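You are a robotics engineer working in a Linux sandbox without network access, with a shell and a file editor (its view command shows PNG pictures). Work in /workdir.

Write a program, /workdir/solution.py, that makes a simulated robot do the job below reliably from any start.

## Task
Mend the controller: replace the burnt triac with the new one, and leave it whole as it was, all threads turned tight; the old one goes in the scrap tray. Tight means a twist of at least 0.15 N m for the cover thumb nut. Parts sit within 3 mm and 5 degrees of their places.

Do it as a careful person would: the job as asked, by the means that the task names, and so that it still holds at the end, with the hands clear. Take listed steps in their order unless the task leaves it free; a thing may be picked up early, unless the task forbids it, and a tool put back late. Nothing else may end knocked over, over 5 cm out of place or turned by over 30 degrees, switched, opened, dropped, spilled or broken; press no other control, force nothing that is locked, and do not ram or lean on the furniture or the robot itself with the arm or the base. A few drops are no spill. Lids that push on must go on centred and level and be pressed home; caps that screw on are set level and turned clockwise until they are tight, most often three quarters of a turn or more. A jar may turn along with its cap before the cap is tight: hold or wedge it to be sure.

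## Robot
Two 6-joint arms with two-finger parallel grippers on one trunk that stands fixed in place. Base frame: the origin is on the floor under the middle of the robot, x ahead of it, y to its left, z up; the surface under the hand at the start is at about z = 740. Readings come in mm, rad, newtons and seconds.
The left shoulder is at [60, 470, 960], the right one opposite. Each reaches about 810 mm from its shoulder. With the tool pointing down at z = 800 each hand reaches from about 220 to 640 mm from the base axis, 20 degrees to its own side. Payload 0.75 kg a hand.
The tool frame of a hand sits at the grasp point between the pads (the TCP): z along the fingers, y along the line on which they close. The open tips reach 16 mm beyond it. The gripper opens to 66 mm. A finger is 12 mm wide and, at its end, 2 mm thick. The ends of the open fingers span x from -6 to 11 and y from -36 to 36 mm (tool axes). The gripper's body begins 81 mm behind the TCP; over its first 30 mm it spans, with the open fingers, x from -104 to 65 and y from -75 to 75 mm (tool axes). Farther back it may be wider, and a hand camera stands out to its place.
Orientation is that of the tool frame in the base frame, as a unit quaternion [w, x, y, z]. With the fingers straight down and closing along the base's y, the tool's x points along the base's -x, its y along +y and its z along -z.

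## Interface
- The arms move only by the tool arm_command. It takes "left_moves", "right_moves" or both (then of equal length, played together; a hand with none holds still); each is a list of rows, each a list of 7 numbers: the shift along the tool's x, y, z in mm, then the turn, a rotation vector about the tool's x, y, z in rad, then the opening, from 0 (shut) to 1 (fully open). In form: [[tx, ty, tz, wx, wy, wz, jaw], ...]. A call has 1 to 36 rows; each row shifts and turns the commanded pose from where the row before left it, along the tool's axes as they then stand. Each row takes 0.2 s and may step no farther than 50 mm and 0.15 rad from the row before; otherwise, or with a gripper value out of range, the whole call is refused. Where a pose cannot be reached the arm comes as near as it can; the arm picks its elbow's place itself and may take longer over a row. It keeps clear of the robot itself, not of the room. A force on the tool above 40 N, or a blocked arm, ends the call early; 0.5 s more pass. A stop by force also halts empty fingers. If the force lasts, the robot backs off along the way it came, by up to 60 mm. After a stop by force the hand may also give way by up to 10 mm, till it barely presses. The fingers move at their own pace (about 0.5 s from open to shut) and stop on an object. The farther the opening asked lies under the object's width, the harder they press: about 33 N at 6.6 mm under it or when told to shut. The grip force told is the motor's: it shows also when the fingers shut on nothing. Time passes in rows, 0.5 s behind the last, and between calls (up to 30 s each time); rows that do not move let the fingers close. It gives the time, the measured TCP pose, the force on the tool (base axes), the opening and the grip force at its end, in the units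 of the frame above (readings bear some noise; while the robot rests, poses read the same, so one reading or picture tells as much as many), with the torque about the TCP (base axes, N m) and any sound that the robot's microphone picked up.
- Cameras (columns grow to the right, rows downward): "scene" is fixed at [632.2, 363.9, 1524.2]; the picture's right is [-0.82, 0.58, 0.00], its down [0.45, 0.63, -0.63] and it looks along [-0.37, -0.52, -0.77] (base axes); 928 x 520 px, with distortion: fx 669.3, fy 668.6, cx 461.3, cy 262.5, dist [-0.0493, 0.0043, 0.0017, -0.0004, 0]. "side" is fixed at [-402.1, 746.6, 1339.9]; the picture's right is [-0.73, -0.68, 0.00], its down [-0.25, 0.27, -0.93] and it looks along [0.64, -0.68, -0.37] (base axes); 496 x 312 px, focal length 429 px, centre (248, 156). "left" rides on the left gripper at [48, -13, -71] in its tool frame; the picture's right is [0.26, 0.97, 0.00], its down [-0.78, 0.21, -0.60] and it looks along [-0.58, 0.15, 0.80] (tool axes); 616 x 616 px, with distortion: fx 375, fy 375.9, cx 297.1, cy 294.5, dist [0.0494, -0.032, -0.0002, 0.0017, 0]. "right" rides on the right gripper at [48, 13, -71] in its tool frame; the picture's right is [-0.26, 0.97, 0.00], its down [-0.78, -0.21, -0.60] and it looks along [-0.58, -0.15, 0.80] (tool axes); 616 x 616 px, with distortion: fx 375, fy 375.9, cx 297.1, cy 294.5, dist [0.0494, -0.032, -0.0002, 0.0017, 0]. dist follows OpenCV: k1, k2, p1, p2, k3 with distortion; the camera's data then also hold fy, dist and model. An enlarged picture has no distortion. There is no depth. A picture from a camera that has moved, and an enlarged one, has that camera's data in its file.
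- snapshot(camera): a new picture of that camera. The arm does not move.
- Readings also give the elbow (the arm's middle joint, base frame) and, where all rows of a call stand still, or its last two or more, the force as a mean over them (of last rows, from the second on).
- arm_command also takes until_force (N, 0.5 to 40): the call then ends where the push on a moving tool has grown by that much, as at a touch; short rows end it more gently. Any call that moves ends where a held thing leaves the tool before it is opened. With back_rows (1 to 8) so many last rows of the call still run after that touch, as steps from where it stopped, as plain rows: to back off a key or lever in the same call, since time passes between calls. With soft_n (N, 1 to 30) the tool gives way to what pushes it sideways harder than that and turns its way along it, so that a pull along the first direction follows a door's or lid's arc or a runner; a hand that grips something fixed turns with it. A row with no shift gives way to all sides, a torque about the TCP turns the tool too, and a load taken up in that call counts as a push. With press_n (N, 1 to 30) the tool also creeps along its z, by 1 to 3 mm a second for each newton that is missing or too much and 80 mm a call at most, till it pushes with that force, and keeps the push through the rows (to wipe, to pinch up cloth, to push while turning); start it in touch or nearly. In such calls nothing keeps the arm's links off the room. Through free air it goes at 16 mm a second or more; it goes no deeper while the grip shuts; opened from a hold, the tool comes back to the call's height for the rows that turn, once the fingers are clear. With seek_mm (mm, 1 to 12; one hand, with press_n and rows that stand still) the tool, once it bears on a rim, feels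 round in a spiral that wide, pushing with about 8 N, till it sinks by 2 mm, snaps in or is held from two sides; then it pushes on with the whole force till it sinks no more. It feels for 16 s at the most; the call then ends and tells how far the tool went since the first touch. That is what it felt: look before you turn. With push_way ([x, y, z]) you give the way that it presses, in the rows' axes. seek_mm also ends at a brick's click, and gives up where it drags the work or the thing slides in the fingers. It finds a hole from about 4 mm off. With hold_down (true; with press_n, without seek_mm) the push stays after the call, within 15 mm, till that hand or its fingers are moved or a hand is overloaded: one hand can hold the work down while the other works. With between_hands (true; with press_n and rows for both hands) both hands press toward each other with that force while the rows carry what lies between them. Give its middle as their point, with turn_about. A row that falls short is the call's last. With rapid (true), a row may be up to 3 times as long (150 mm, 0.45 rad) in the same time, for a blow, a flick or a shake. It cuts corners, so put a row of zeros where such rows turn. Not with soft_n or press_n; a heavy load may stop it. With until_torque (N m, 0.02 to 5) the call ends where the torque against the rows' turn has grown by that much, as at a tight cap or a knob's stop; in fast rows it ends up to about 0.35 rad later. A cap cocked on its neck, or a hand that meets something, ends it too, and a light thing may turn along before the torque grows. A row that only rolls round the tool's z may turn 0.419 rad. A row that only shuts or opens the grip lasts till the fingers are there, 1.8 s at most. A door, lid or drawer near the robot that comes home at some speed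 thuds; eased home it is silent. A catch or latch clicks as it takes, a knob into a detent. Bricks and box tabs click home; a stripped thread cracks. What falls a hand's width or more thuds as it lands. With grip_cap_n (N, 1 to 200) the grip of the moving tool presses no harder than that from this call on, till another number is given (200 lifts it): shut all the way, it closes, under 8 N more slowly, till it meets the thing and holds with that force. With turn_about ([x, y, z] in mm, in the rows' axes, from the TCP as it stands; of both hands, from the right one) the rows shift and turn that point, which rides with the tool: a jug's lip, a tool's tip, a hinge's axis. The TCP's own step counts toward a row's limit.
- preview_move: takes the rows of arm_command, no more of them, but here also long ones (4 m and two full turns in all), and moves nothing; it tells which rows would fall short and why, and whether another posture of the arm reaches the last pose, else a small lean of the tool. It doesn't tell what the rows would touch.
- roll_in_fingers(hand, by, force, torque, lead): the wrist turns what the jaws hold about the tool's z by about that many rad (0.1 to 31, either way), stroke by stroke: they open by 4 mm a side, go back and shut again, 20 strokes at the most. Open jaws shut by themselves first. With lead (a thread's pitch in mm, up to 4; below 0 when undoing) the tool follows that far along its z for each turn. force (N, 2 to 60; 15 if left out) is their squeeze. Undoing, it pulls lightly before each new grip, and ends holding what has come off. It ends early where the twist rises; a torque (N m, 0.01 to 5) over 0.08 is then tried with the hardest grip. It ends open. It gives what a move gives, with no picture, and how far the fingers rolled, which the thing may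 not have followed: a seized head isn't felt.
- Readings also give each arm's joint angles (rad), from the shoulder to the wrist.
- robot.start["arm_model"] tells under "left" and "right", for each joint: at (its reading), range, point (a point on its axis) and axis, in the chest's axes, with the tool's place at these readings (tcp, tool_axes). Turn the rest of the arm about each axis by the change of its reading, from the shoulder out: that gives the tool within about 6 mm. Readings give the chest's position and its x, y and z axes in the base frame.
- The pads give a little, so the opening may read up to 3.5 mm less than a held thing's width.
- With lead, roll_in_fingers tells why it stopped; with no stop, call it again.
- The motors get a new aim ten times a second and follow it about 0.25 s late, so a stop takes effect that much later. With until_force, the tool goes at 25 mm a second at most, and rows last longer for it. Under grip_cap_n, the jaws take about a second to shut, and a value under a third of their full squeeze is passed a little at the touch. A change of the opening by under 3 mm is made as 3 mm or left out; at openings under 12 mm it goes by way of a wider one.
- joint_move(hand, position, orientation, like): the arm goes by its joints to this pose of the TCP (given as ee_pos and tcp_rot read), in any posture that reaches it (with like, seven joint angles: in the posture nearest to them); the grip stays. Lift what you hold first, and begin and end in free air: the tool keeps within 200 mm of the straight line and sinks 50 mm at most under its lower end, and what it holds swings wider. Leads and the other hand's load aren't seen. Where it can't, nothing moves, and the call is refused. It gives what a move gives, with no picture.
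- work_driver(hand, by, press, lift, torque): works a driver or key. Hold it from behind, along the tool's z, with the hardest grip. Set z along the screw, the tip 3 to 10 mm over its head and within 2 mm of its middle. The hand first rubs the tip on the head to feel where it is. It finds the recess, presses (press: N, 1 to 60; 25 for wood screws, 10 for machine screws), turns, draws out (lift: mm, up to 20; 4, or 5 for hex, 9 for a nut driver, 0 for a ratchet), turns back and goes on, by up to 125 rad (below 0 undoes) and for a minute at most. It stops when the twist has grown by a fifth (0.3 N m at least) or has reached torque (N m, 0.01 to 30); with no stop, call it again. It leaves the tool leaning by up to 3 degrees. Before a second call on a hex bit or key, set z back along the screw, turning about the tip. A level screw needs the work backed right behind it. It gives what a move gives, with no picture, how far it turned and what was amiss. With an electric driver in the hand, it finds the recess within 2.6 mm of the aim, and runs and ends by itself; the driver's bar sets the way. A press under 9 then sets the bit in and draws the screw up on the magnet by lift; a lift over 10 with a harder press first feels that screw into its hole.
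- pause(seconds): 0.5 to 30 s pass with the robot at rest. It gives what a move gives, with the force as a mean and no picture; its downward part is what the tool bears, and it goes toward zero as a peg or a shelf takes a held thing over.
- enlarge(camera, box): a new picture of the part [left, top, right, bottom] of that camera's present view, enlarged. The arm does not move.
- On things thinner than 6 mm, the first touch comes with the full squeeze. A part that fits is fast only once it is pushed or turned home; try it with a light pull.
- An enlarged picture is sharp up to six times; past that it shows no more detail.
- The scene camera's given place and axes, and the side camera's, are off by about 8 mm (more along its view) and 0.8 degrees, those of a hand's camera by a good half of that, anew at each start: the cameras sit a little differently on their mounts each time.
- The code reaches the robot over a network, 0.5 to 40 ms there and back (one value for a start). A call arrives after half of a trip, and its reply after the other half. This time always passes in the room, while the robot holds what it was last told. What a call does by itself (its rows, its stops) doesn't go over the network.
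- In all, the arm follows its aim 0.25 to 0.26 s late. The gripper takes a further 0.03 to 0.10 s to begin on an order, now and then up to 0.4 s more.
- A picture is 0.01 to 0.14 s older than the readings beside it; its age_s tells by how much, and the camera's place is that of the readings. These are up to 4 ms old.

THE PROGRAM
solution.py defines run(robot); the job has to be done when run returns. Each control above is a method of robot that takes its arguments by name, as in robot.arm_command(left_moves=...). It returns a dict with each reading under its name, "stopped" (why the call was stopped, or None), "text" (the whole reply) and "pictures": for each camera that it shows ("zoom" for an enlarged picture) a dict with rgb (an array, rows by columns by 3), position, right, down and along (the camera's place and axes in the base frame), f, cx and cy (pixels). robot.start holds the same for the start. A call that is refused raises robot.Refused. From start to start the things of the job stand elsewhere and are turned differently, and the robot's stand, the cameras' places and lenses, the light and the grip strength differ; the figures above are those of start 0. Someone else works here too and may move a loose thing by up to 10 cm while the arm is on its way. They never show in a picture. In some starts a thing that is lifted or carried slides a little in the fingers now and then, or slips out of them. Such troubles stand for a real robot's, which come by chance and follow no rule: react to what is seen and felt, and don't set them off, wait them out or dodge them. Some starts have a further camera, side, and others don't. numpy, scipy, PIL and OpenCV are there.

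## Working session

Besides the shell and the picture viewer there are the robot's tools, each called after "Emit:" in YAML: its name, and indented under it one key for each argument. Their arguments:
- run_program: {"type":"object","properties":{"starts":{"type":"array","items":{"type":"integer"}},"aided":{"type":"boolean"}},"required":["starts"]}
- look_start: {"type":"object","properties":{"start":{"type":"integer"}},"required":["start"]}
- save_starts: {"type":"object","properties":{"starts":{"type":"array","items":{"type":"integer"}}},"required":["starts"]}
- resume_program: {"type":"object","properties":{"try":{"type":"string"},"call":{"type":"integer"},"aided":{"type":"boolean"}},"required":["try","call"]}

Start 0 reads:
time_s: 0.0
left_ee_pos: [276.6, 87.5, 1055.4]
left_tcp_rot: [-0.006, 0.002, 1.0, 0.01]
left_contact_force: [1.0, -0.9, 0.4]
left_moment: [0.0, -0.02, -0.01]
left_grip_width: 65.9
left_grip_force: 0.1
left_joint angles: [1.056, 0.3, 0.0, 1.183, 0.002, 1.682, 1.052]
left_elbow: [132.0, 342.9, 1228.9]
right_ee_pos: [304.8, -179.4, 1086.4]
right_tcp_rot: [-0.005, -0.002, 1.0, -0.008]
right_contact_force: [0.1, -0.6, 0.5]
right_moment: [-0.04, 0.0, 0.02]
right_grip_width: 65.9
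right_grip_force: 0.1
right_joint angles: [0.871, 0.087, 0.0, 1.377, -0.002, 1.696, 0.867]
right_elbow: [115.0, -405.1, 1253.9]
chest position: [-0.1, -0.2, 959.8]
chest axes: [[1.0, 0.0, 0.0], [0.0, 1.0, 0.0], [0.0, 0.0, 1.0]]
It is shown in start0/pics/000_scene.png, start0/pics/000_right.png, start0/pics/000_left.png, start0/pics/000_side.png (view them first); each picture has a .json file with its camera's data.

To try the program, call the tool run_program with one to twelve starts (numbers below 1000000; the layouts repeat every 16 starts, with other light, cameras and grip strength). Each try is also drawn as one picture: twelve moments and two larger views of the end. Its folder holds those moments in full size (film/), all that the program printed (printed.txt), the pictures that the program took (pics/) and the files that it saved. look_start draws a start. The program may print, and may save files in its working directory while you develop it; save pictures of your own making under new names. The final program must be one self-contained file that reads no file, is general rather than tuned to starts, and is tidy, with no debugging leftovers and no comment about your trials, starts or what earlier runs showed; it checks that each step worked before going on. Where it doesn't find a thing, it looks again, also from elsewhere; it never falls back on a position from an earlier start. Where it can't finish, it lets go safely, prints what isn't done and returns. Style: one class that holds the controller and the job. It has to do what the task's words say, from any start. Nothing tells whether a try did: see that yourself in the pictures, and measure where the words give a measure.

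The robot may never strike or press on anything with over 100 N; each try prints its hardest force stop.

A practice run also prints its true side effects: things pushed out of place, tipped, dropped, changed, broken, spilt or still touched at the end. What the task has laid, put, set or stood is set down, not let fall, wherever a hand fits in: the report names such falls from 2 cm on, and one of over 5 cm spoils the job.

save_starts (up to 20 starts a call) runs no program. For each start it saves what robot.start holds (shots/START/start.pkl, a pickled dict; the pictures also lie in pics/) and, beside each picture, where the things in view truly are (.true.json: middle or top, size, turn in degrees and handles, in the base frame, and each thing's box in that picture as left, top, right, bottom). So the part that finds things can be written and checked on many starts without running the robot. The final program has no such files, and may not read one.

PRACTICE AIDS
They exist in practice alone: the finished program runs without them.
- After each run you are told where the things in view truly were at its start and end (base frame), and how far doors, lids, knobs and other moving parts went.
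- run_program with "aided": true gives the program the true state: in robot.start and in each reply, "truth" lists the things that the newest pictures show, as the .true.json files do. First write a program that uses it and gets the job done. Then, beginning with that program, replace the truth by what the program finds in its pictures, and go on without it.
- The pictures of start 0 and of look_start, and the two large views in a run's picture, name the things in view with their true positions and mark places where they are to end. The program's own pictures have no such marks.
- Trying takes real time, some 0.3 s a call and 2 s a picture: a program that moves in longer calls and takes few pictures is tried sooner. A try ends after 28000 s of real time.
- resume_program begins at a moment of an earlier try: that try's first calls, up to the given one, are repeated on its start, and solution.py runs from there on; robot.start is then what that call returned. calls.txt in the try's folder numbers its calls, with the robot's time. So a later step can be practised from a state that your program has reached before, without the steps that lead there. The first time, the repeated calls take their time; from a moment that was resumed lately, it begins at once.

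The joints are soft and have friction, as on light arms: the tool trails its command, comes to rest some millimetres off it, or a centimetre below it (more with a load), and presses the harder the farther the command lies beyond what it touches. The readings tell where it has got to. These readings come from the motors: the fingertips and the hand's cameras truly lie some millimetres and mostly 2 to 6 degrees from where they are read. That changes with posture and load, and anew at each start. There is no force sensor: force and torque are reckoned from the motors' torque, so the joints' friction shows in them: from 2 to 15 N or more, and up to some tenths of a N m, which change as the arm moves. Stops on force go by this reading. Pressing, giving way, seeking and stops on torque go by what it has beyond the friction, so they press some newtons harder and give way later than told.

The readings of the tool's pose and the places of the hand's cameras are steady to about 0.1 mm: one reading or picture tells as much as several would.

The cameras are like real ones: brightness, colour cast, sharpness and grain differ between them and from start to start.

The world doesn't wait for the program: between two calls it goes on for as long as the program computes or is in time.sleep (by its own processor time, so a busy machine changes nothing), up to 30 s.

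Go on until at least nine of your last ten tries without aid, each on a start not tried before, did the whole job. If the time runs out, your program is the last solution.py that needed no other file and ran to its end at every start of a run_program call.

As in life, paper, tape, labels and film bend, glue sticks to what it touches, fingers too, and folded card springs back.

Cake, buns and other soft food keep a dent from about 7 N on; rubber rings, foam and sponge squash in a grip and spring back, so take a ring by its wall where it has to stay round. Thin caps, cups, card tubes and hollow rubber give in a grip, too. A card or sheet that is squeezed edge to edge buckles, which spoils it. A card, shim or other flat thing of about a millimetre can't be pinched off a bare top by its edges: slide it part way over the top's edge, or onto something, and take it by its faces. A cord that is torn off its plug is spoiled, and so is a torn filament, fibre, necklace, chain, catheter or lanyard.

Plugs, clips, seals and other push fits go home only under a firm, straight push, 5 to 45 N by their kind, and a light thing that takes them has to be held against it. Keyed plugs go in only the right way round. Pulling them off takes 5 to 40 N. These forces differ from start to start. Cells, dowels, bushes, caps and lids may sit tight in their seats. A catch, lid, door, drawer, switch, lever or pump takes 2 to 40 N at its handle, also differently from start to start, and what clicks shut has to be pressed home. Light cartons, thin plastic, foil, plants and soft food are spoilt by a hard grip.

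```bash
cd /workdir; ls -laR . | head -60; cat start0/pics/*.json; nproc; free -g; python3 -V
```

```text
.:
total 16
drwxr-xr-x  4 agent agent 4096 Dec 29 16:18 .
drwxr-xr-x 22 root  root  4096 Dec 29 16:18 ..
drwxr-xr-x  2 agent agent 4096 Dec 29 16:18 pics
drwxr-xr-x  3 agent agent 4096 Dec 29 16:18 start0

./pics:
total 8
drwxr-xr-x 2 agent agent 4096 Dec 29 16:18 .
drwxr-xr-x 4 agent agent 4096 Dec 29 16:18 ..

./start0:
total 12
drwxr-xr-x 3 agent agent 4096 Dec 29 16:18 .
drwxr-xr-x 4 agent agent 4096 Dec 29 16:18 ..
drwxr-xr-x 2 agent agent 4096 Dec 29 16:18 pics

./start0/pics:
total 1800
drwxr-xr-x 2 agent agent   4096 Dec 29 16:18 .
drwxr-xr-x 3 agent agent   4096 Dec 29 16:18 ..
-rw-r--r-- 1 agent agent    273 Jan  1  1970 000_left.json
-rw-r--r-- 1 agent agent 445136 Jan  1  1970 000_left.png
-rw-r--r-- 1 agent agent    276 Jan  1  1970 000_right.json
-rw-r--r-- 1 agent agent 427143 Jan  1  1970 000_right.png
-rw-r--r-- 1 agent agent    275 Jan  1  1970 000_scene.json
-rw-r--r-- 1 agent agent 685329 Jan  1  1970 000_scene.png
-rw-r--r-- 1 agent agent    197 Jan  1  1970 000_side.json
-rw-r--r-- 1 agent agent 253910 Jan  1  1970 000_side.png
{"position": [229.2, 73.6, 1127.1], "right": [-0.2532, 0.9672, 0.0213], "down": [0.7838, 0.1922, 0.5906], "along": [0.5671, 0.1663, -0.8067], "f": 375.0, "cx": 297.1, "cy": 294.5, "fy": 375.9, "dist": [0.0494, -0.032, -0.0002, 0.0017, 0], "model": "radial", "age_s": 0.135}{"position": [257.0, -166.0, 1157.6], "right": [0.2518, 0.9676, -0.0189], "down": [0.7826, -0.1922, 0.5922], "along": [0.5694, -0.1639, -0.8056], "f": 375.0, "cx": 297.1, "cy": 294.5, "fy": 375.9, "dist": [0.0494, -0.032, -0.0002, 0.0017, 0], "model": "radial", "age_s": 0.13}{"position": [632.2, 363.9, 1524.2], "right": [-0.8169, 0.5767, 0.0], "down": [0.4463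, 0.6321, -0.6335], "along": [-0.3653, -0.5175, -0.7738], "f": 669.3, "cx": 461.3, "cy": 262.5, "fy": 668.6, "dist": [-0.0493, 0.0043, 0.0017, -0.0004, 0], "model": "radial", "age_s": 0.138}{"position": [-402.1, 746.6, 1339.9], "right": [-0.7305, -0.6829, 0.0], "down": [-0.2508, 0.2683, -0.9301], "along": [0.6352, -0.6795, -0.3672], "f": 428.6, "cx": 248.0, "cy": 156.0, "age_s": 0.14}2
               total        used        free      shared  buff/cache   available
Mem:               3           0           3           0           0           3
Swap:              0           0           0
Python 3.13.15
```

View /workdir/start0/pics/000_scene.png

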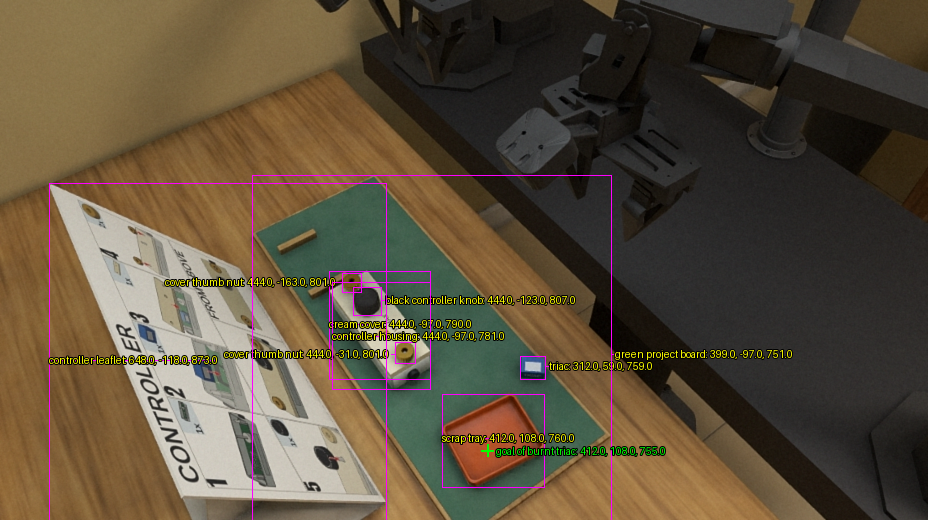

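View /workdir/start0/pics/000_right.png

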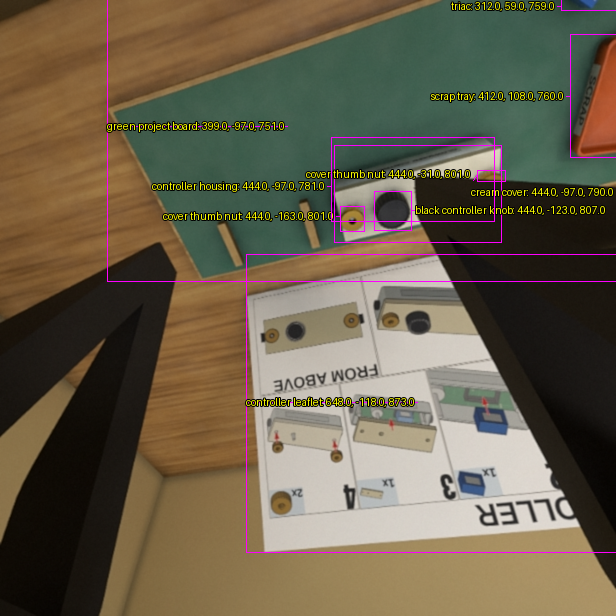

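View /workdir/start0/pics/000_left.png

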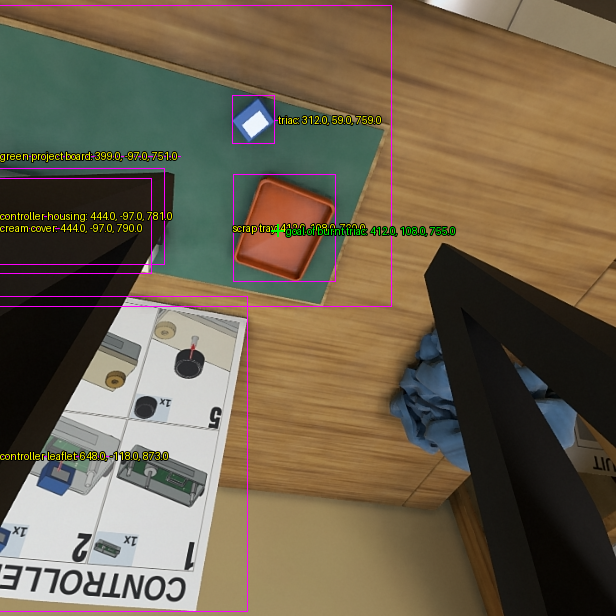

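View /workdir/start0/pics/000_side.png

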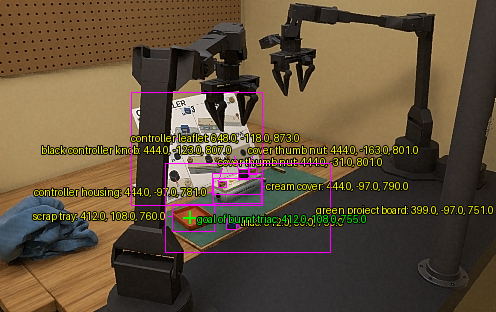

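Emit:
save_starts:
  starts: [0,1,2,3,4,5,6,7,8,9,10,11,12,13,14,15]

```text
shots/0: start.pkl, pics/000_scene.true.json, pics/000_right.true.json, pics/000_left.true.json, pics/000_side.true.json
shots/1: start.pkl, pics/000_scene.true.json, pics/000_right.true.json, pics/000_left.true.json, pics/000_side.true.json
shots/2: start.pkl, pics/000_scene.true.json, pics/000_right.true.json, pics/000_left.true.json, pics/000_side.true.json
shots/3: start.pkl, pics/000_scene.true.json, pics/000_right.true.json, pics/000_left.true.json, pics/000_side.true.json
shots/4: start.pkl, pics/000_scene.true.json, pics/000_right.true.json, pics/000_left.true.json, pics/000_side.true.json
shots/5: start.pkl, pics/000_scene.true.json, pics/000_right.true.json, pics/000_left.true.json, pics/000_side.true.json
shots/6: start.pkl, pics/000_scene.true.json, pics/000_right.true.json, pics/000_left.true.json, pics/000_side.true.json
shots/7: start.pkl, pics/000_scene.true.json, pics/000_right.true.json, pics/000_left.true.json, pics/000_side.true.json
shots/8: start.pkl, pics/000_scene.true.json, pics/000_right.true.json, pics/000_left.true.json, pics/000_side.true.json
shots/9: start.pkl, pics/000_scene.true.json, pics/000_right.true.json, pics/000_left.true.json, pics/000_side.true.json
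shots/10: start.pkl, pics/000_scene.true.json, pics/000_right.true.json, pics/000_left.true.json, pics/000_side.true.json
shots/11: start.pkl, pics/000_scene.true.json, pics/000_right.true.json, pics/000_left.true.json, pics/000_side.true.json
shots/12: start.pkl, pics/000_scene.true.json, pics/000_right.true.json, pics/000_left.true.json, pics/000_side.true.json
shots/13: start.pkl, pics/000_scene.true.json, pics/000_right.true.json, pics/000_left.true.json, pics/000_side.true.json
shots/14: start.pkl, pics/000_scene.true.json, pics/000_right.true.json, pics/000_left.true.json, pics/000_side.true.json
shots/15: start.pkl, pics/000_scene.true.json, pics/000_right.true.json, pics/000_left.true.json, pics/000_side.true.json
```

```bash
cd /workdir; ls -R shots/0; cat shots/0/pics/000_scene.true.json; python3 -c "
import pickle
d=pickle.load(open('shots/0/start.pkl','rb'))
for k,v in d.items():
    if k=='pictures':
        for c,p in v.items(): print(c,{a:(b if a!='rgb' else b.shape) for a,b in p.items()})
    else: print(k,':',v)
"; pip list 2>/dev/null
```

```text
shots/0:
pics
start.pkl

shots/0/pics:
000_left.json
000_left.png
000_left.true.json
000_right.json
000_right.png
000_right.true.json
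000_scene.json
000_scene.png
000_scene.true.json
000_side.json
000_side.png
000_side.true.json
{"time_s": 0.0, "things": [{"name": "cream cover", "centre": [444.0, -97.0, 790.0], "size": [156.0, 58.0, 10.0], "yaw": -90.0, "tilt": 0, "foot_top_z": [785.0, 795.0], "box": [329, 271, 430, 379]}, {"name": "triac", "centre": [312.0, 59.0, 759.0], "size": [30.0, 16.0, 23.0], "yaw": 140.0, "tilt": 90, "foot_top_z": [751.0, 767.0], "box": [520, 356, 545, 379]}, {"name": "cover thumb nut", "centre": [444.0, -31.0, 801.0], "size": [24.0, 24.0, 13.0], "yaw": -90.0, "tilt": 0, "foot_top_z": [795.0, 808.0], "box": [395, 342, 415, 363]}, {"name": "cover thumb nut", "centre": [444.0, -163.0, 801.0], "size": [24.0, 24.0, 13.0], "yaw": -90.0, "tilt": 0, "foot_top_z": [795.0, 808.0], "box": [342, 273, 361, 292]}, {"name": "black controller knob", "centre": [444.0, -123.0, 807.0], "size": [34.0, 34.0, 19.0], "yaw": -90.0, "tilt": 0, "foot_top_z": [797.0, 816.0], "box": [353, 287, 381, 315]}, {"name": "scrap tray", "top": [412.0, 108.0, 755.0], "size": [94.0, 74.0], "yaw": -8.0}, {"name": "scrap tray", "centre": [412.0, 108.0, 760.0], "size": [100.0, 80.0, 18.0], "yaw": -8.0, "tilt": 0, "foot_top_z": [751.0, 769.0], "box": [442, 394, 544, 487]}, {"name": "controller housing", "centre": [444.0, -97.0, 781.0], "size": [170.0, 58.0, 60.0], "yaw": -90.0, "tilt": 0, "foot_top_z": [751.0, 811.0], "box": [332, 282, 430, 389]}, {"name": "green project board", "centre": [399.0, -97.0, 751.0], "size": [560.0, 220.0, 23.0], "yaw": -90.0, "tilt": 0, "foot_top_z": [740.0, 763.0], "box": [252, 175, 611, 533]}, {"name": "controller leaflet", "centre": [648.0, -118.0, 873.0], "size": [420.0, 193.0, 265.0], "yaw": -90.0, "tilt": 0, "foot_top_z": [740.0, 1005.0], "box": [49, 183, 386, 533]}]}stopped : None
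text : time_s: 0.0
left_ee_pos: [276.6, 87.5, 1055.4]
left_tcp_rot: [-0.006, 0.002, 1.0, 0.01]
left_contact_force: [1.0, -0.9, 0.4]
left_moment: [0.0, -0.02, -0.01]
left_grip_width: 65.9
left_grip_force: 0.1
left_joint angles: [1.056, 0.3, 0.0, 1.183, 0.002, 1.682, 1.052]
left_elbow: [132.0, 342.9, 1228.9]
right_ee_pos: [304.8, -179.4, 1086.4]
right_tcp_rot: [-0.005, -0.002, 1.0, -0.008]
right_contact_force: [0.1, -0.6, 0.5]
right_moment: [-0.04, 0.0, 0.02]
right_grip_width: 65.9
right_grip_force: 0.1
right_joint angles: [0.871, 0.087, 0.0, 1.377, -0.002, 1.696, 0.867]
right_elbow: [115.0, -405.1, 1253.9]
chest position: [-0.1, -0.2, 959.8]
chest axes: [[1.0, 0.0, 0.0], [0.0, 1.0, 0.0], [0.0, 0.0, 1.0]]
time_s : 0.0
left_ee_pos : [276.6, 87.5, 1055.4]
left_tcp_rot : [-0.006, 0.002, 1.0, 0.01]
left_contact_force : [1.0, -0.9, 0.4]
left_moment : [0.0, -0.02, -0.01]
left_grip_width : 65.9
left_grip_force : 0.1
left_joint angles : [1.056, 0.3, 0.0, 1.183, 0.002, 1.682, 1.052]
left_elbow : [132.0, 342.9, 1228.9]
right_ee_pos : [304.8, -179.4, 1086.4]
right_tcp_rot : [-0.005, -0.002, 1.0, -0.008]
right_contact_force : [0.1, -0.6, 0.5]
right_moment : [-0.04, 0.0, 0.02]
right_grip_width : 65.9
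right_grip_force : 0.1
right_joint angles : [0.871, 0.087, 0.0, 1.377, -0.002, 1.696, 0.867]
right_elbow : [115.0, -405.1, 1253.9]
chest position : [-0.1, -0.2, 959.8]
chest axes : [[1.0, 0.0, 0.0], [0.0, 1.0, 0.0], [0.0, 0.0, 1.0]]
scene {'position': array([ 632.2,  363.9, 1524.2]), 'right': array([-0.8169,  0.5767,  0.    ]), 'down': array([ 0.4463,  0.6321, -0.6335]), 'along': array([-0.3653, -0.5175, -0.7738]), 'f': 669.3, 'cx': 461.3, 'cy': 262.5, 'fy': 668.6, 'dist': array([-0.0493,  0.0043,  0.0017, -0.0004,  0.    ]), 'model': 'radial', 'age_s': 0.138, 'rgb': (520, 928, 3)}
right {'position': array([ 257. , -166. , 1157.6]), 'right': array([ 0.2518,  0.9676, -0.0189]), 'down': array([ 0.7826, -0.1922,  0.5922]), 'along': array([ 0.5694, -0.1639, -0.8056]), 'f': 375.0, 'cx': 297.1, 'cy': 294.5, 'fy': 375.9, 'dist': array([ 0.0494, -0.032 , -0.0002,  0.0017,  0.    ]), 'model': 'radial', 'age_s': 0.13, 'rgb': (616, 616, 3)}
left {'position': array([ 229.2,   73.6, 1127.1]), 'right': array([-0.2532,  0.9672,  0.0213]), 'down': array([0.7838, 0.1922, 0.5906]), 'along': array([ 0.5671,  0.1663, -0.8067]), 'f': 375.0, 'cx': 297.1, 'cy': 294.5, 'fy': 375.9, 'dist': array([ 0.0494, -0.032 , -0.0002,  0.0017,  0.    ]), 'model': 'radial', 'age_s': 0.135, 'rgb': (616, 616, 3)}
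side {'position': array([-402.1,  746.6, 1339.9]), 'right': array([-0.7305, -0.6829,  0.    ]), 'down': array([-0.2508,  0.2683, -0.9301]), 'along': array([ 0.6352, -0.6795, -0.3672]), 'f': 428.6, 'cx': 248.0, 'cy': 156.0, 'age_s': 0.14, 'rgb': (312, 496, 3)}
arm_model : {'left': {'at': [1.05558, 0.29967, 0.00017, 1.18403, 0.00105, 1.68215, 1.05174], 'range': [[-3.05433, 3.05433], [-1.81514, 1.22173], [0.0, 0.0], [0.03491, 3.10669], [-3.05433, 3.05433], [-1.8326, 2.19911], [-3.05433, 3.05433]], 'point': [[60.0, 470.0, -48.1], [60.0, 470.0, 0.0], [60.0, 470.0, 0.0], [131.7, 343.4, 269.1], [229.8, 170.1, 286.5], [278.9, 83.4, 295.2], [277.6, 85.5, 190.4]], 'axis': [[0.0, 0.0, -1.0], [0.8702, 0.4927, 0.0], [0.0, 0.0, 0.0], [0.8702, 0.4927, 0.0], [-0.4908, 0.8669, -0.087], [0.8702, 0.4926, -0.001], [0.0128, -0.0206, 0.9997]], 'slides': [False, False, False, False, False, False, False], 'tcp': [276.4, 87.5, 95.5], 'tool_axes': [[-0.9999, 0.003, 0.0121], [0.0032, 0.9998, 0.0206], [-0.0121, 0.0206, -0.9997]]}, 'right': {'at': [0.87179, 0.08674, 0.0, 1.37637, -0.00175, 1.69681, 0.86691], 'range': [[-3.05433, 3.05433], [-1.81514, 1.22173], [0.0, 0.0], [0.03491, 3.10669], [-3.05433, 3.05433], [-1.8326, 2.19911], [-3.05433, 3.05433]], 'point': [[60.0, -470.0, -48.0], [60.0, -470.0, 0.0], [60.0, -470.0, 0.0], [114.9, -404.7, 293.7], [242.8, -252.5, 315.2], [306.8, -176.4, 326.0], [305.7, -178.0, 221.3]], 'axis': [[0.0, 0.0, 1.0], [-0.7654, 0.6435, 0.0], [0.0, 0.0, 0.0], [-0.7654, 0.6435, 0.0], [0.6398, 0.761, 0.1076], [-0.7653, 0.6437, -0.0017], [-0.0104, -0.015, -0.9998]], 'slides': [False, False, False, False, False, False, False], 'tcp': [304.8, -179.4, 126.3], 'tool_axes': [[-0.9999, -0.0037, 0.0097], [-0.0039, 0.9999, -0.015], [-0.0096, -0.015, -0.9998]]}}
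```

```bash
cd /workdir; python3 -c "
import json,glob
for s in range(16):
    th={}
    print('---',s, sorted(x.split('_')[1].split('.')[0] for x in glob.glob(f'shots/{s}/pics/*.png')))
    seen=set()
    for f in glob.glob(f'shots/{s}/pics/*.true.json'):
        for t in json.load(open(f))['things']:
            k=(t['name'],tuple(t.get('centre',[0])))
            if k in seen or 'centre' not in t: continue
            seen.add(k)
            print('  ',t['name'],t['centre'],t['size'],t['yaw'],t['tilt'],t['foot_top_z'])
"; python3 -c "
import cv2,scipy,numpy,PIL;print(cv2.__version__,scipy.__version__,numpy.__version__,PIL.__version__)"; python3 -c "import matplotlib"; python3 -c "import torch"; which gcc g++
```

```text
--- 0 ['left', 'right', 'scene', 'side']
   cream cover [444.0, -97.0, 790.0] [156.0, 58.0, 10.0] -90.0 0 [785.0, 795.0]
   triac [312.0, 59.0, 759.0] [30.0, 16.0, 23.0] 140.0 90 [751.0, 767.0]
   cover thumb nut [444.0, -31.0, 801.0] [24.0, 24.0, 13.0] -90.0 0 [795.0, 808.0]
   cover thumb nut [444.0, -163.0, 801.0] [24.0, 24.0, 13.0] -90.0 0 [795.0, 808.0]
   black controller knob [444.0, -123.0, 807.0] [34.0, 34.0, 19.0] -90.0 0 [797.0, 816.0]
   scrap tray [412.0, 108.0, 760.0] [100.0, 80.0, 18.0] -8.0 0 [751.0, 769.0]
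   controller housing [444.0, -97.0, 781.0] [170.0, 58.0, 60.0] -90.0 0 [751.0, 811.0]
   green project board [399.0, -97.0, 751.0] [560.0, 220.0, 23.0] -90.0 0 [740.0, 763.0]
   controller leaflet [648.0, -118.0, 873.0] [420.0, 193.0, 265.0] -90.0 0 [740.0, 1005.0]
--- 1 ['left', 'right', 'scene', 'side']
   cream cover [494.0, -97.0, 790.0] [156.0, 58.0, 10.0] -90.0 0 [785.0, 795.0]
   triac [372.0, 55.0, 759.0] [30.0, 16.0, 23.0] 121.0 90 [751.0, 767.0]
   cover thumb nut [494.0, -31.0, 801.0] [24.0, 24.0, 13.0] -90.0 0 [795.0, 808.0]
   cover thumb nut [494.0, -163.0, 801.0] [24.0, 24.0, 13.0] -90.0 0 [795.0, 808.0]
   black controller knob [494.0, -123.0, 807.0] [34.0, 34.0, 19.0] -90.0 0 [797.0, 816.0]
   scrap tray [454.0, 115.0, 760.0] [100.0, 80.0, 18.0] 86.0 0 [751.0, 769.0]
   green project board [449.0, -97.0, 751.0] [560.0, 220.0, 23.0] -90.0 0 [740.0, 763.0]
   controller housing [494.0, -97.0, 781.0] [170.0, 58.0, 60.0] -90.0 0 [751.0, 811.0]
--- 2 ['left', 'right', 'scene', 'side']
   cream cover [444.0, -47.0, 790.0] [156.0, 58.0, 10.0] -90.0 0 [785.0, 795.0]
   triac [292.0, 87.0, 759.0] [30.0, 16.0, 23.0] -49.0 90 [751.0, 767.0]
   cover thumb nut [444.0, 19.0, 801.0] [24.0, 24.0, 13.0] -90.0 0 [795.0, 808.0]
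   cover thumb nut [444.0, -113.0, 801.0] [24.0, 24.0, 13.0] -90.0 0 [795.0, 808.0]
   black controller knob [444.0, -73.0, 807.0] [34.0, 34.0, 19.0] -90.0 0 [797.0, 816.0]
   scrap tray [449.0, 158.0, 760.0] [100.0, 80.0, 18.0] -90.0 0 [751.0, 769.0]
   controller housing [444.0, -47.0, 781.0] [170.0, 58.0, 60.0] -90.0 0 [751.0, 811.0]
   green project board [399.0, -47.0, 751.0] [560.0, 220.0, 23.0] -90.0 0 [740.0, 763.0]
   controller leaflet [705.0, -39.0, 873.0] [420.0, 193.0, 265.0] -81.0 0 [740.0, 1005.0]
--- 3 ['left', 'right', 'scene', 'side']
   cream cover [444.0, -97.0, 790.0] [156.0, 58.0, 10.0] -90.0 0 [785.0, 795.0]
   triac [303.0, 65.0, 759.0] [30.0, 16.0, 23.0] 28.0 90 [751.0, 767.0]
   cover thumb nut [444.0, -31.0, 801.0] [24.0, 24.0, 13.0] -90.0 0 [795.0, 808.0]
   cover thumb nut [444.0, -163.0, 801.0] [24.0, 24.0, 13.0] -90.0 0 [795.0, 808.0]
   black controller knob [444.0, -123.0, 807.0] [34.0, 34.0, 19.0] -90.0 0 [797.0, 816.0]
   scrap tray [449.0, 108.0, 760.0] [100.0, 80.0, 18.0] -90.0 0 [751.0, 769.0]
   controller housing [444.0, -97.0, 781.0] [170.0, 58.0, 60.0] -90.0 0 [751.0, 811.0]
   green project board [399.0, -97.0, 751.0] [560.0, 220.0, 23.0] -90.0 0 [740.0, 763.0]
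   controller leaflet [697.0, -98.0, 873.0] [420.0, 193.0, 265.0] -95.0 0 [740.0, 1005.0]
4.12.0 1.16.1 2.3.5 12.3.0Traceback (most recent call last):
  File "<string>", line 12, in <module>
    print('  ',t['name'],t['centre'],t['size'],t['yaw'],t['tilt'],t['foot_top_z'])
                                     ~^^^^^^^^
KeyError: 'size'
Traceback (most recent call last):
  File "<string>", line 1, in <module>
    import matplotlib
ModuleNotFoundError: No module named 'matplotlib'
Traceback (most recent call last):
  File "<string>", line 1, in <module>
    import torch
ModuleNotFoundError: No module named 'torch'
which: no gcc in (/usr/local/sbin:/usr/local/bin:/usr/sbin:/usr/bin:/sbin:/bin)
which: no g++ in (/usr/local/sbin:/usr/local/bin:/usr/sbin:/usr/bin:/sbin:/bin)
```

```bash
cd /workdir; mkdir -p view; python3 -c "
import cv2,numpy as np
for g in range(4):
    ims=[cv2.imread(f'shots/{s}/pics/000_scene.png') for s in range(4*g,4*g+4)]
    print([i.shape for i in ims])
    ims=[cv2.resize(i,(928,520)) for i in ims]
    cv2.imwrite(f'view/sc{g}.png',np.vstack([np.hstack(ims[:2]),np.hstack(ims[2:])]))
"
```

```text
[(520, 928, 3), (520, 928, 3), (520, 928, 3), (520, 928, 3)]
[(520, 928, 3), (520, 928, 3), (520, 928, 3), (520, 928, 3)]
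[(520, 928, 3), (520, 928, 3), (520, 928, 3), (520, 928, 3)]
[(520, 928, 3), (520, 928, 3), (520, 928, 3), (520, 928, 3)]
```

```bash
cd /workdir; python3 -c "
import json,glob
for s in range(3,16):
    th={}
    print('---',s, sorted(x.split('_')[1].split('.')[0] for x in glob.glob(f'shots/{s}/pics/*.png')))
    seen=set()
    for f in glob.glob(f'shots/{s}/pics/*.true.json'):
        for t in json.load(open(f))['things']:
            k=(t['name'],tuple(t.get('centre',[0])))
            if k in seen or 'centre' not in t: continue
            seen.add(k)
            if 'size' not in t: print('   ??',t); continue
            if t['name'] in('cream cover',): continue
            print('  ',t['name'],t['centre'],t['size'],t['yaw'],t['tilt'])
"
```

```text
--- 3 ['left', 'right', 'scene', 'side']
   triac [303.0, 65.0, 759.0] [30.0, 16.0, 23.0] 28.0 90
   cover thumb nut [444.0, -31.0, 801.0] [24.0, 24.0, 13.0] -90.0 0
   cover thumb nut [444.0, -163.0, 801.0] [24.0, 24.0, 13.0] -90.0 0
   black controller knob [444.0, -123.0, 807.0] [34.0, 34.0, 19.0] -90.0 0
   scrap tray [449.0, 108.0, 760.0] [100.0, 80.0, 18.0] -90.0 0
   controller housing [444.0, -97.0, 781.0] [170.0, 58.0, 60.0] -90.0 0
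   green project board [399.0, -97.0, 751.0] [560.0, 220.0, 23.0] -90.0 0
   controller leaflet [697.0, -98.0, 873.0] [420.0, 193.0, 265.0] -95.0 0
   ?? {'name': 'blue t-shirt', 'centre': [603.0, 434.0, 786.0], 'corners': [[501.0, 339.0, 755.0], [698.0, 354.0, 745.0], [720.0, 480.0, 749.0], [517.0, 522.0, 808.0]], 'top_z': 881.0, 'own_corners': [[561.0, 336.0, 742.0], [579.0, 368.0, 741.0], [642.0, 337.0, 770.0], [629.0, 338.0, 744.0]], 'lies_open': 0.12, 'neck': [624.0, 493.0, 819.0]}
--- 4 ['left', 'right', 'scene', 'side']
   triac [333.0, 64.0, 759.0] [30.0, 16.0, 23.0] 139.0 90
   cover thumb nut [444.0, -31.0, 801.0] [24.0, 24.0, 13.0] -90.0 0
   cover thumb nut [444.0, -163.0, 801.0] [24.0, 24.0, 13.0] -90.0 0
   black controller knob [444.0, -123.0, 807.0] [34.0, 34.0, 19.0] -90.0 0
   scrap tray [493.0, 51.0, 760.0] [100.0, 80.0, 18.0] -171.0 0
   controller housing [444.0, -97.0, 781.0] [170.0, 58.0, 60.0] -90.0 0
   green project board [399.0, -97.0, 751.0] [560.0, 220.0, 23.0] -90.0 0
   controller leaflet [705.0, -77.0, 873.0] [420.0, 193.0, 265.0] -87.0 0
--- 5 ['left', 'right', 'scene', 'side']
   triac [336.0, 100.0, 759.0] [30.0, 16.0, 23.0] -79.0 90
   cover thumb nut [444.0, 19.0, 801.0] [24.0, 24.0, 13.0] -90.0 0
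   cover thumb nut [444.0, -113.0, 801.0] [24.0, 24.0, 13.0] -90.0 0
   black controller knob [444.0, -73.0, 807.0] [34.0, 34.0, 19.0] -90.0 0
   scrap tray [427.0, 127.0, 760.0] [100.0, 80.0, 18.0] -170.0 0
   controller housing [444.0, -47.0, 781.0] [170.0, 58.0, 60.0] -90.0 0
   green project board [399.0, -47.0, 751.0] [560.0, 220.0, 23.0] -90.0 0
--- 6 ['left', 'right', 'scene', 'side']
   triac [307.0, 161.0, 759.0] [30.0, 16.0, 23.0] 17.0 90
   cover thumb nut [394.0, 19.0, 801.0] [24.0, 24.0, 13.0] -90.0 0
   cover thumb nut [394.0, -113.0, 801.0] [24.0, 24.0, 13.0] -90.0 0
   black controller knob [394.0, -73.0, 807.0] [34.0, 34.0, 19.0] -90.0 0
   scrap tray [407.0, 110.0, 760.0] [100.0, 80.0, 18.0] 165.0 0
   controller housing [394.0, -47.0, 781.0] [170.0, 58.0, 60.0] -90.0 0
   green project board [349.0, -47.0, 751.0] [560.0, 220.0, 23.0] -90.0 0
   controller leaflet [594.0, -52.0, 873.0] [420.0, 193.0, 265.0] -88.0 0
   ?? {'name': 'blue t-shirt', 'centre': [553.0, 484.0, 786.0], 'corners': [[451.0, 389.0, 755.0], [648.0, 404.0, 745.0], [670.0, 530.0, 749.0], [467.0, 572.0, 808.0]], 'top_z': 881.0, 'own_corners': [[511.0, 386.0, 742.0], [529.0, 418.0, 741.0], [592.0, 387.0, 770.0], [579.0, 388.0, 744.0]], 'lies_open': 0.12, 'neck': [574.0, 543.0, 819.0]}
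--- 7 ['left', 'right', 'scene', 'side']
   triac [292.0, 121.0, 759.0] [30.0, 16.0, 23.0] -110.0 90
   cover thumb nut [444.0, 19.0, 801.0] [24.0, 24.0, 13.0] -90.0 0
   cover thumb nut [444.0, -113.0, 801.0] [24.0, 24.0, 13.0] -90.0 0
   black controller knob [444.0, -73.0, 807.0] [34.0, 34.0, 19.0] -90.0 0
   scrap tray [478.0, 117.0, 760.0] [100.0, 80.0, 18.0] 125.0 0
   controller housing [444.0, -47.0, 781.0] [170.0, 58.0, 60.0] -90.0 0
   green project board [399.0, -47.0, 751.0] [560.0, 220.0, 23.0] -90.0 0
   controller leaflet [668.0, -35.0, 873.0] [420.0, 193.0, 265.0] -92.0 0
--- 8 ['left', 'right', 'scene', 'side']
   triac [301.0, 94.0, 759.0] [30.0, 16.0, 23.0] -178.0 90
   cover thumb nut [444.0, -31.0, 801.0] [24.0, 24.0, 13.0] -90.0 0
   cover thumb nut [444.0, -163.0, 801.0] [24.0, 24.0, 13.0] -90.0 0
   black controller knob [444.0, -123.0, 807.0] [34.0, 34.0, 19.0] -90.0 0
   scrap tray [407.0, 101.0, 760.0] [100.0, 80.0, 18.0] 23.0 0
   controller housing [444.0, -97.0, 781.0] [170.0, 58.0, 60.0] -90.0 0
   green project board [399.0, -97.0, 751.0] [560.0, 220.0, 23.0] -90.0 0
   controller leaflet [722.0, -104.0, 873.0] [420.0, 193.0, 265.0] -91.0 0
--- 9 ['left', 'right', 'scene', 'side']
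   triac [309.0, 38.0, 759.0] [30.0, 16.0, 23.0] -66.0 90
   cover thumb nut [444.0, -31.0, 801.0] [24.0, 24.0, 13.0] -90.0 0
   cover thumb nut [444.0, -163.0, 801.0] [24.0, 24.0, 13.0] -90.0 0
   black controller knob [444.0, -123.0, 807.0] [34.0, 34.0, 19.0] -90.0 0
   scrap tray [394.0, 75.0, 760.0] [100.0, 80.0, 18.0] -13.0 0
   green project board [399.0, -97.0, 751.0] [560.0, 220.0, 23.0] -90.0 0
   controller housing [444.0, -97.0, 781.0] [170.0, 58.0, 60.0] -90.0 0
--- 10 ['left', 'right', 'scene', 'side']
   triac [354.0, 81.0, 759.0] [30.0, 16.0, 23.0] 124.0 90
   cover thumb nut [444.0, -31.0, 801.0] [24.0, 24.0, 13.0] -90.0 0
   cover thumb nut [444.0, -163.0, 801.0] [24.0, 24.0, 13.0] -90.0 0
   black controller knob [444.0, -123.0, 807.0] [34.0, 34.0, 19.0] -90.0 0
   controller housing [444.0, -97.0, 781.0] [170.0, 58.0, 60.0] -90.0 0
   scrap tray [449.0, 108.0, 760.0] [100.0, 80.0, 18.0] -90.0 0
   green project board [399.0, -97.0, 751.0] [560.0, 220.0, 23.0] -90.0 0
   controller leaflet [711.0, -108.0, 873.0] [420.0, 193.0, 265.0] -84.0 0
--- 11 ['left', 'right', 'scene', 'side']
   triac [307.0, 110.0, 759.0] [30.0, 16.0, 23.0] -100.0 90
   cover thumb nut [444.0, 19.0, 801.0] [24.0, 24.0, 13.0] -90.0 0
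   cover thumb nut [444.0, -113.0, 801.0] [24.0, 24.0, 13.0] -90.0 0
   black controller knob [444.0, -73.0, 807.0] [34.0, 34.0, 19.0] -90.0 0
   controller housing [444.0, -47.0, 781.0] [170.0, 58.0, 60.0] -90.0 0
   green project board [399.0, -47.0, 751.0] [560.0, 220.0, 23.0] -90.0 0
   scrap tray [449.0, 158.0, 760.0] [100.0, 80.0, 18.0] -90.0 0
   controller leaflet [691.0, -39.0, 873.0] [420.0, 193.0, 265.0] -80.0 0
--- 12 ['left', 'right', 'scene', 'side']
   triac [304.0, 71.0, 759.0] [30.0, 16.0, 23.0] -17.0 90
   cover thumb nut [444.0, 19.0, 801.0] [24.0, 24.0, 13.0] -90.0 0
   cover thumb nut [444.0, -113.0, 801.0] [24.0, 24.0, 13.0] -90.0 0
   black controller knob [444.0, -73.0, 807.0] [34.0, 34.0, 19.0] -90.0 0
   scrap tray [429.0, 139.0, 760.0] [100.0, 80.0, 18.0] -85.0 0
   controller housing [444.0, -47.0, 781.0] [170.0, 58.0, 60.0] -90.0 0
   green project board [399.0, -47.0, 751.0] [560.0, 220.0, 23.0] -90.0 0
--- 13 ['left', 'right', 'scene', 'side']
   triac [299.0, 47.0, 759.0] [30.0, 16.0, 23.0] 54.0 90
   cover thumb nut [444.0, -31.0, 801.0] [24.0, 24.0, 13.0] -90.0 0
   cover thumb nut [444.0, -163.0, 801.0] [24.0, 24.0, 13.0] -90.0 0
   black controller knob [444.0, -123.0, 807.0] [34.0, 34.0, 19.0] -90.0 0
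   controller housing [444.0, -97.0, 781.0] [170.0, 58.0, 60.0] -90.0 0
   green project board [399.0, -97.0, 751.0] [560.0, 220.0, 23.0] -90.0 0
   scrap tray [435.0, 87.0, 760.0] [100.0, 80.0, 18.0] -4.0 0
   controller leaflet [693.0, -85.0, 873.0] [420.0, 193.0, 265.0] -91.0 0
--- 14 ['left', 'right', 'scene', 'side']
   triac [301.0, 50.0, 759.0] [30.0, 16.0, 23.0] 62.0 90
   cover thumb nut [444.0, -31.0, 801.0] [24.0, 24.0, 13.0] -90.0 0
   cover thumb nut [444.0, -163.0, 801.0] [24.0, 24.0, 13.0] -90.0 0
   black controller knob [444.0, -123.0, 807.0] [34.0, 34.0, 19.0] -90.0 0
   scrap tray [404.0, 120.0, 760.0] [100.0, 80.0, 18.0] -109.0 0
   controller housing [444.0, -97.0, 781.0] [170.0, 58.0, 60.0] -90.0 0
   green project board [399.0, -97.0, 751.0] [560.0, 220.0, 23.0] -90.0 0
   controller leaflet [642.0, -105.0, 873.0] [420.0, 193.0, 265.0] -92.0 0
--- 15 ['left', 'right', 'scene', 'side']
   triac [368.0, 115.0, 759.0] [30.0, 16.0, 23.0] -41.0 90
   cover thumb nut [444.0, -31.0, 801.0] [24.0, 24.0, 13.0] -90.0 0
   cover thumb nut [444.0, -163.0, 801.0] [24.0, 24.0, 13.0] -90.0 0
   black controller knob [444.0, -123.0, 807.0] [34.0, 34.0, 19.0] -90.0 0
   scrap tray [449.0, 108.0, 760.0] [100.0, 80.0, 18.0] -90.0 0
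   controller housing [444.0, -97.0, 781.0] [170.0, 58.0, 60.0] -90.0 0
   green project board [399.0, -97.0, 751.0] [560.0, 220.0, 23.0] -90.0 0
   controller leaflet [685.0, -108.0, 873.0] [420.0, 193.0, 265.0] -88.0 0
   ?? {'name': 'blue t-shirt', 'centre': [603.0, 434.0, 786.0], 'corners': [[501.0, 339.0, 755.0], [698.0, 354.0, 745.0], [720.0, 480.0, 749.0], [517.0, 522.0, 808.0]], 'top_z': 881.0, 'own_corners': [[561.0, 336.0, 742.0], [579.0, 368.0, 741.0], [642.0, 337.0, 770.0], [629.0, 338.0, 744.0]], 'lies_open': 0.12, 'neck': [624.0, 493.0, 819.0], 'box': [2, 1, 108, 81]}
```

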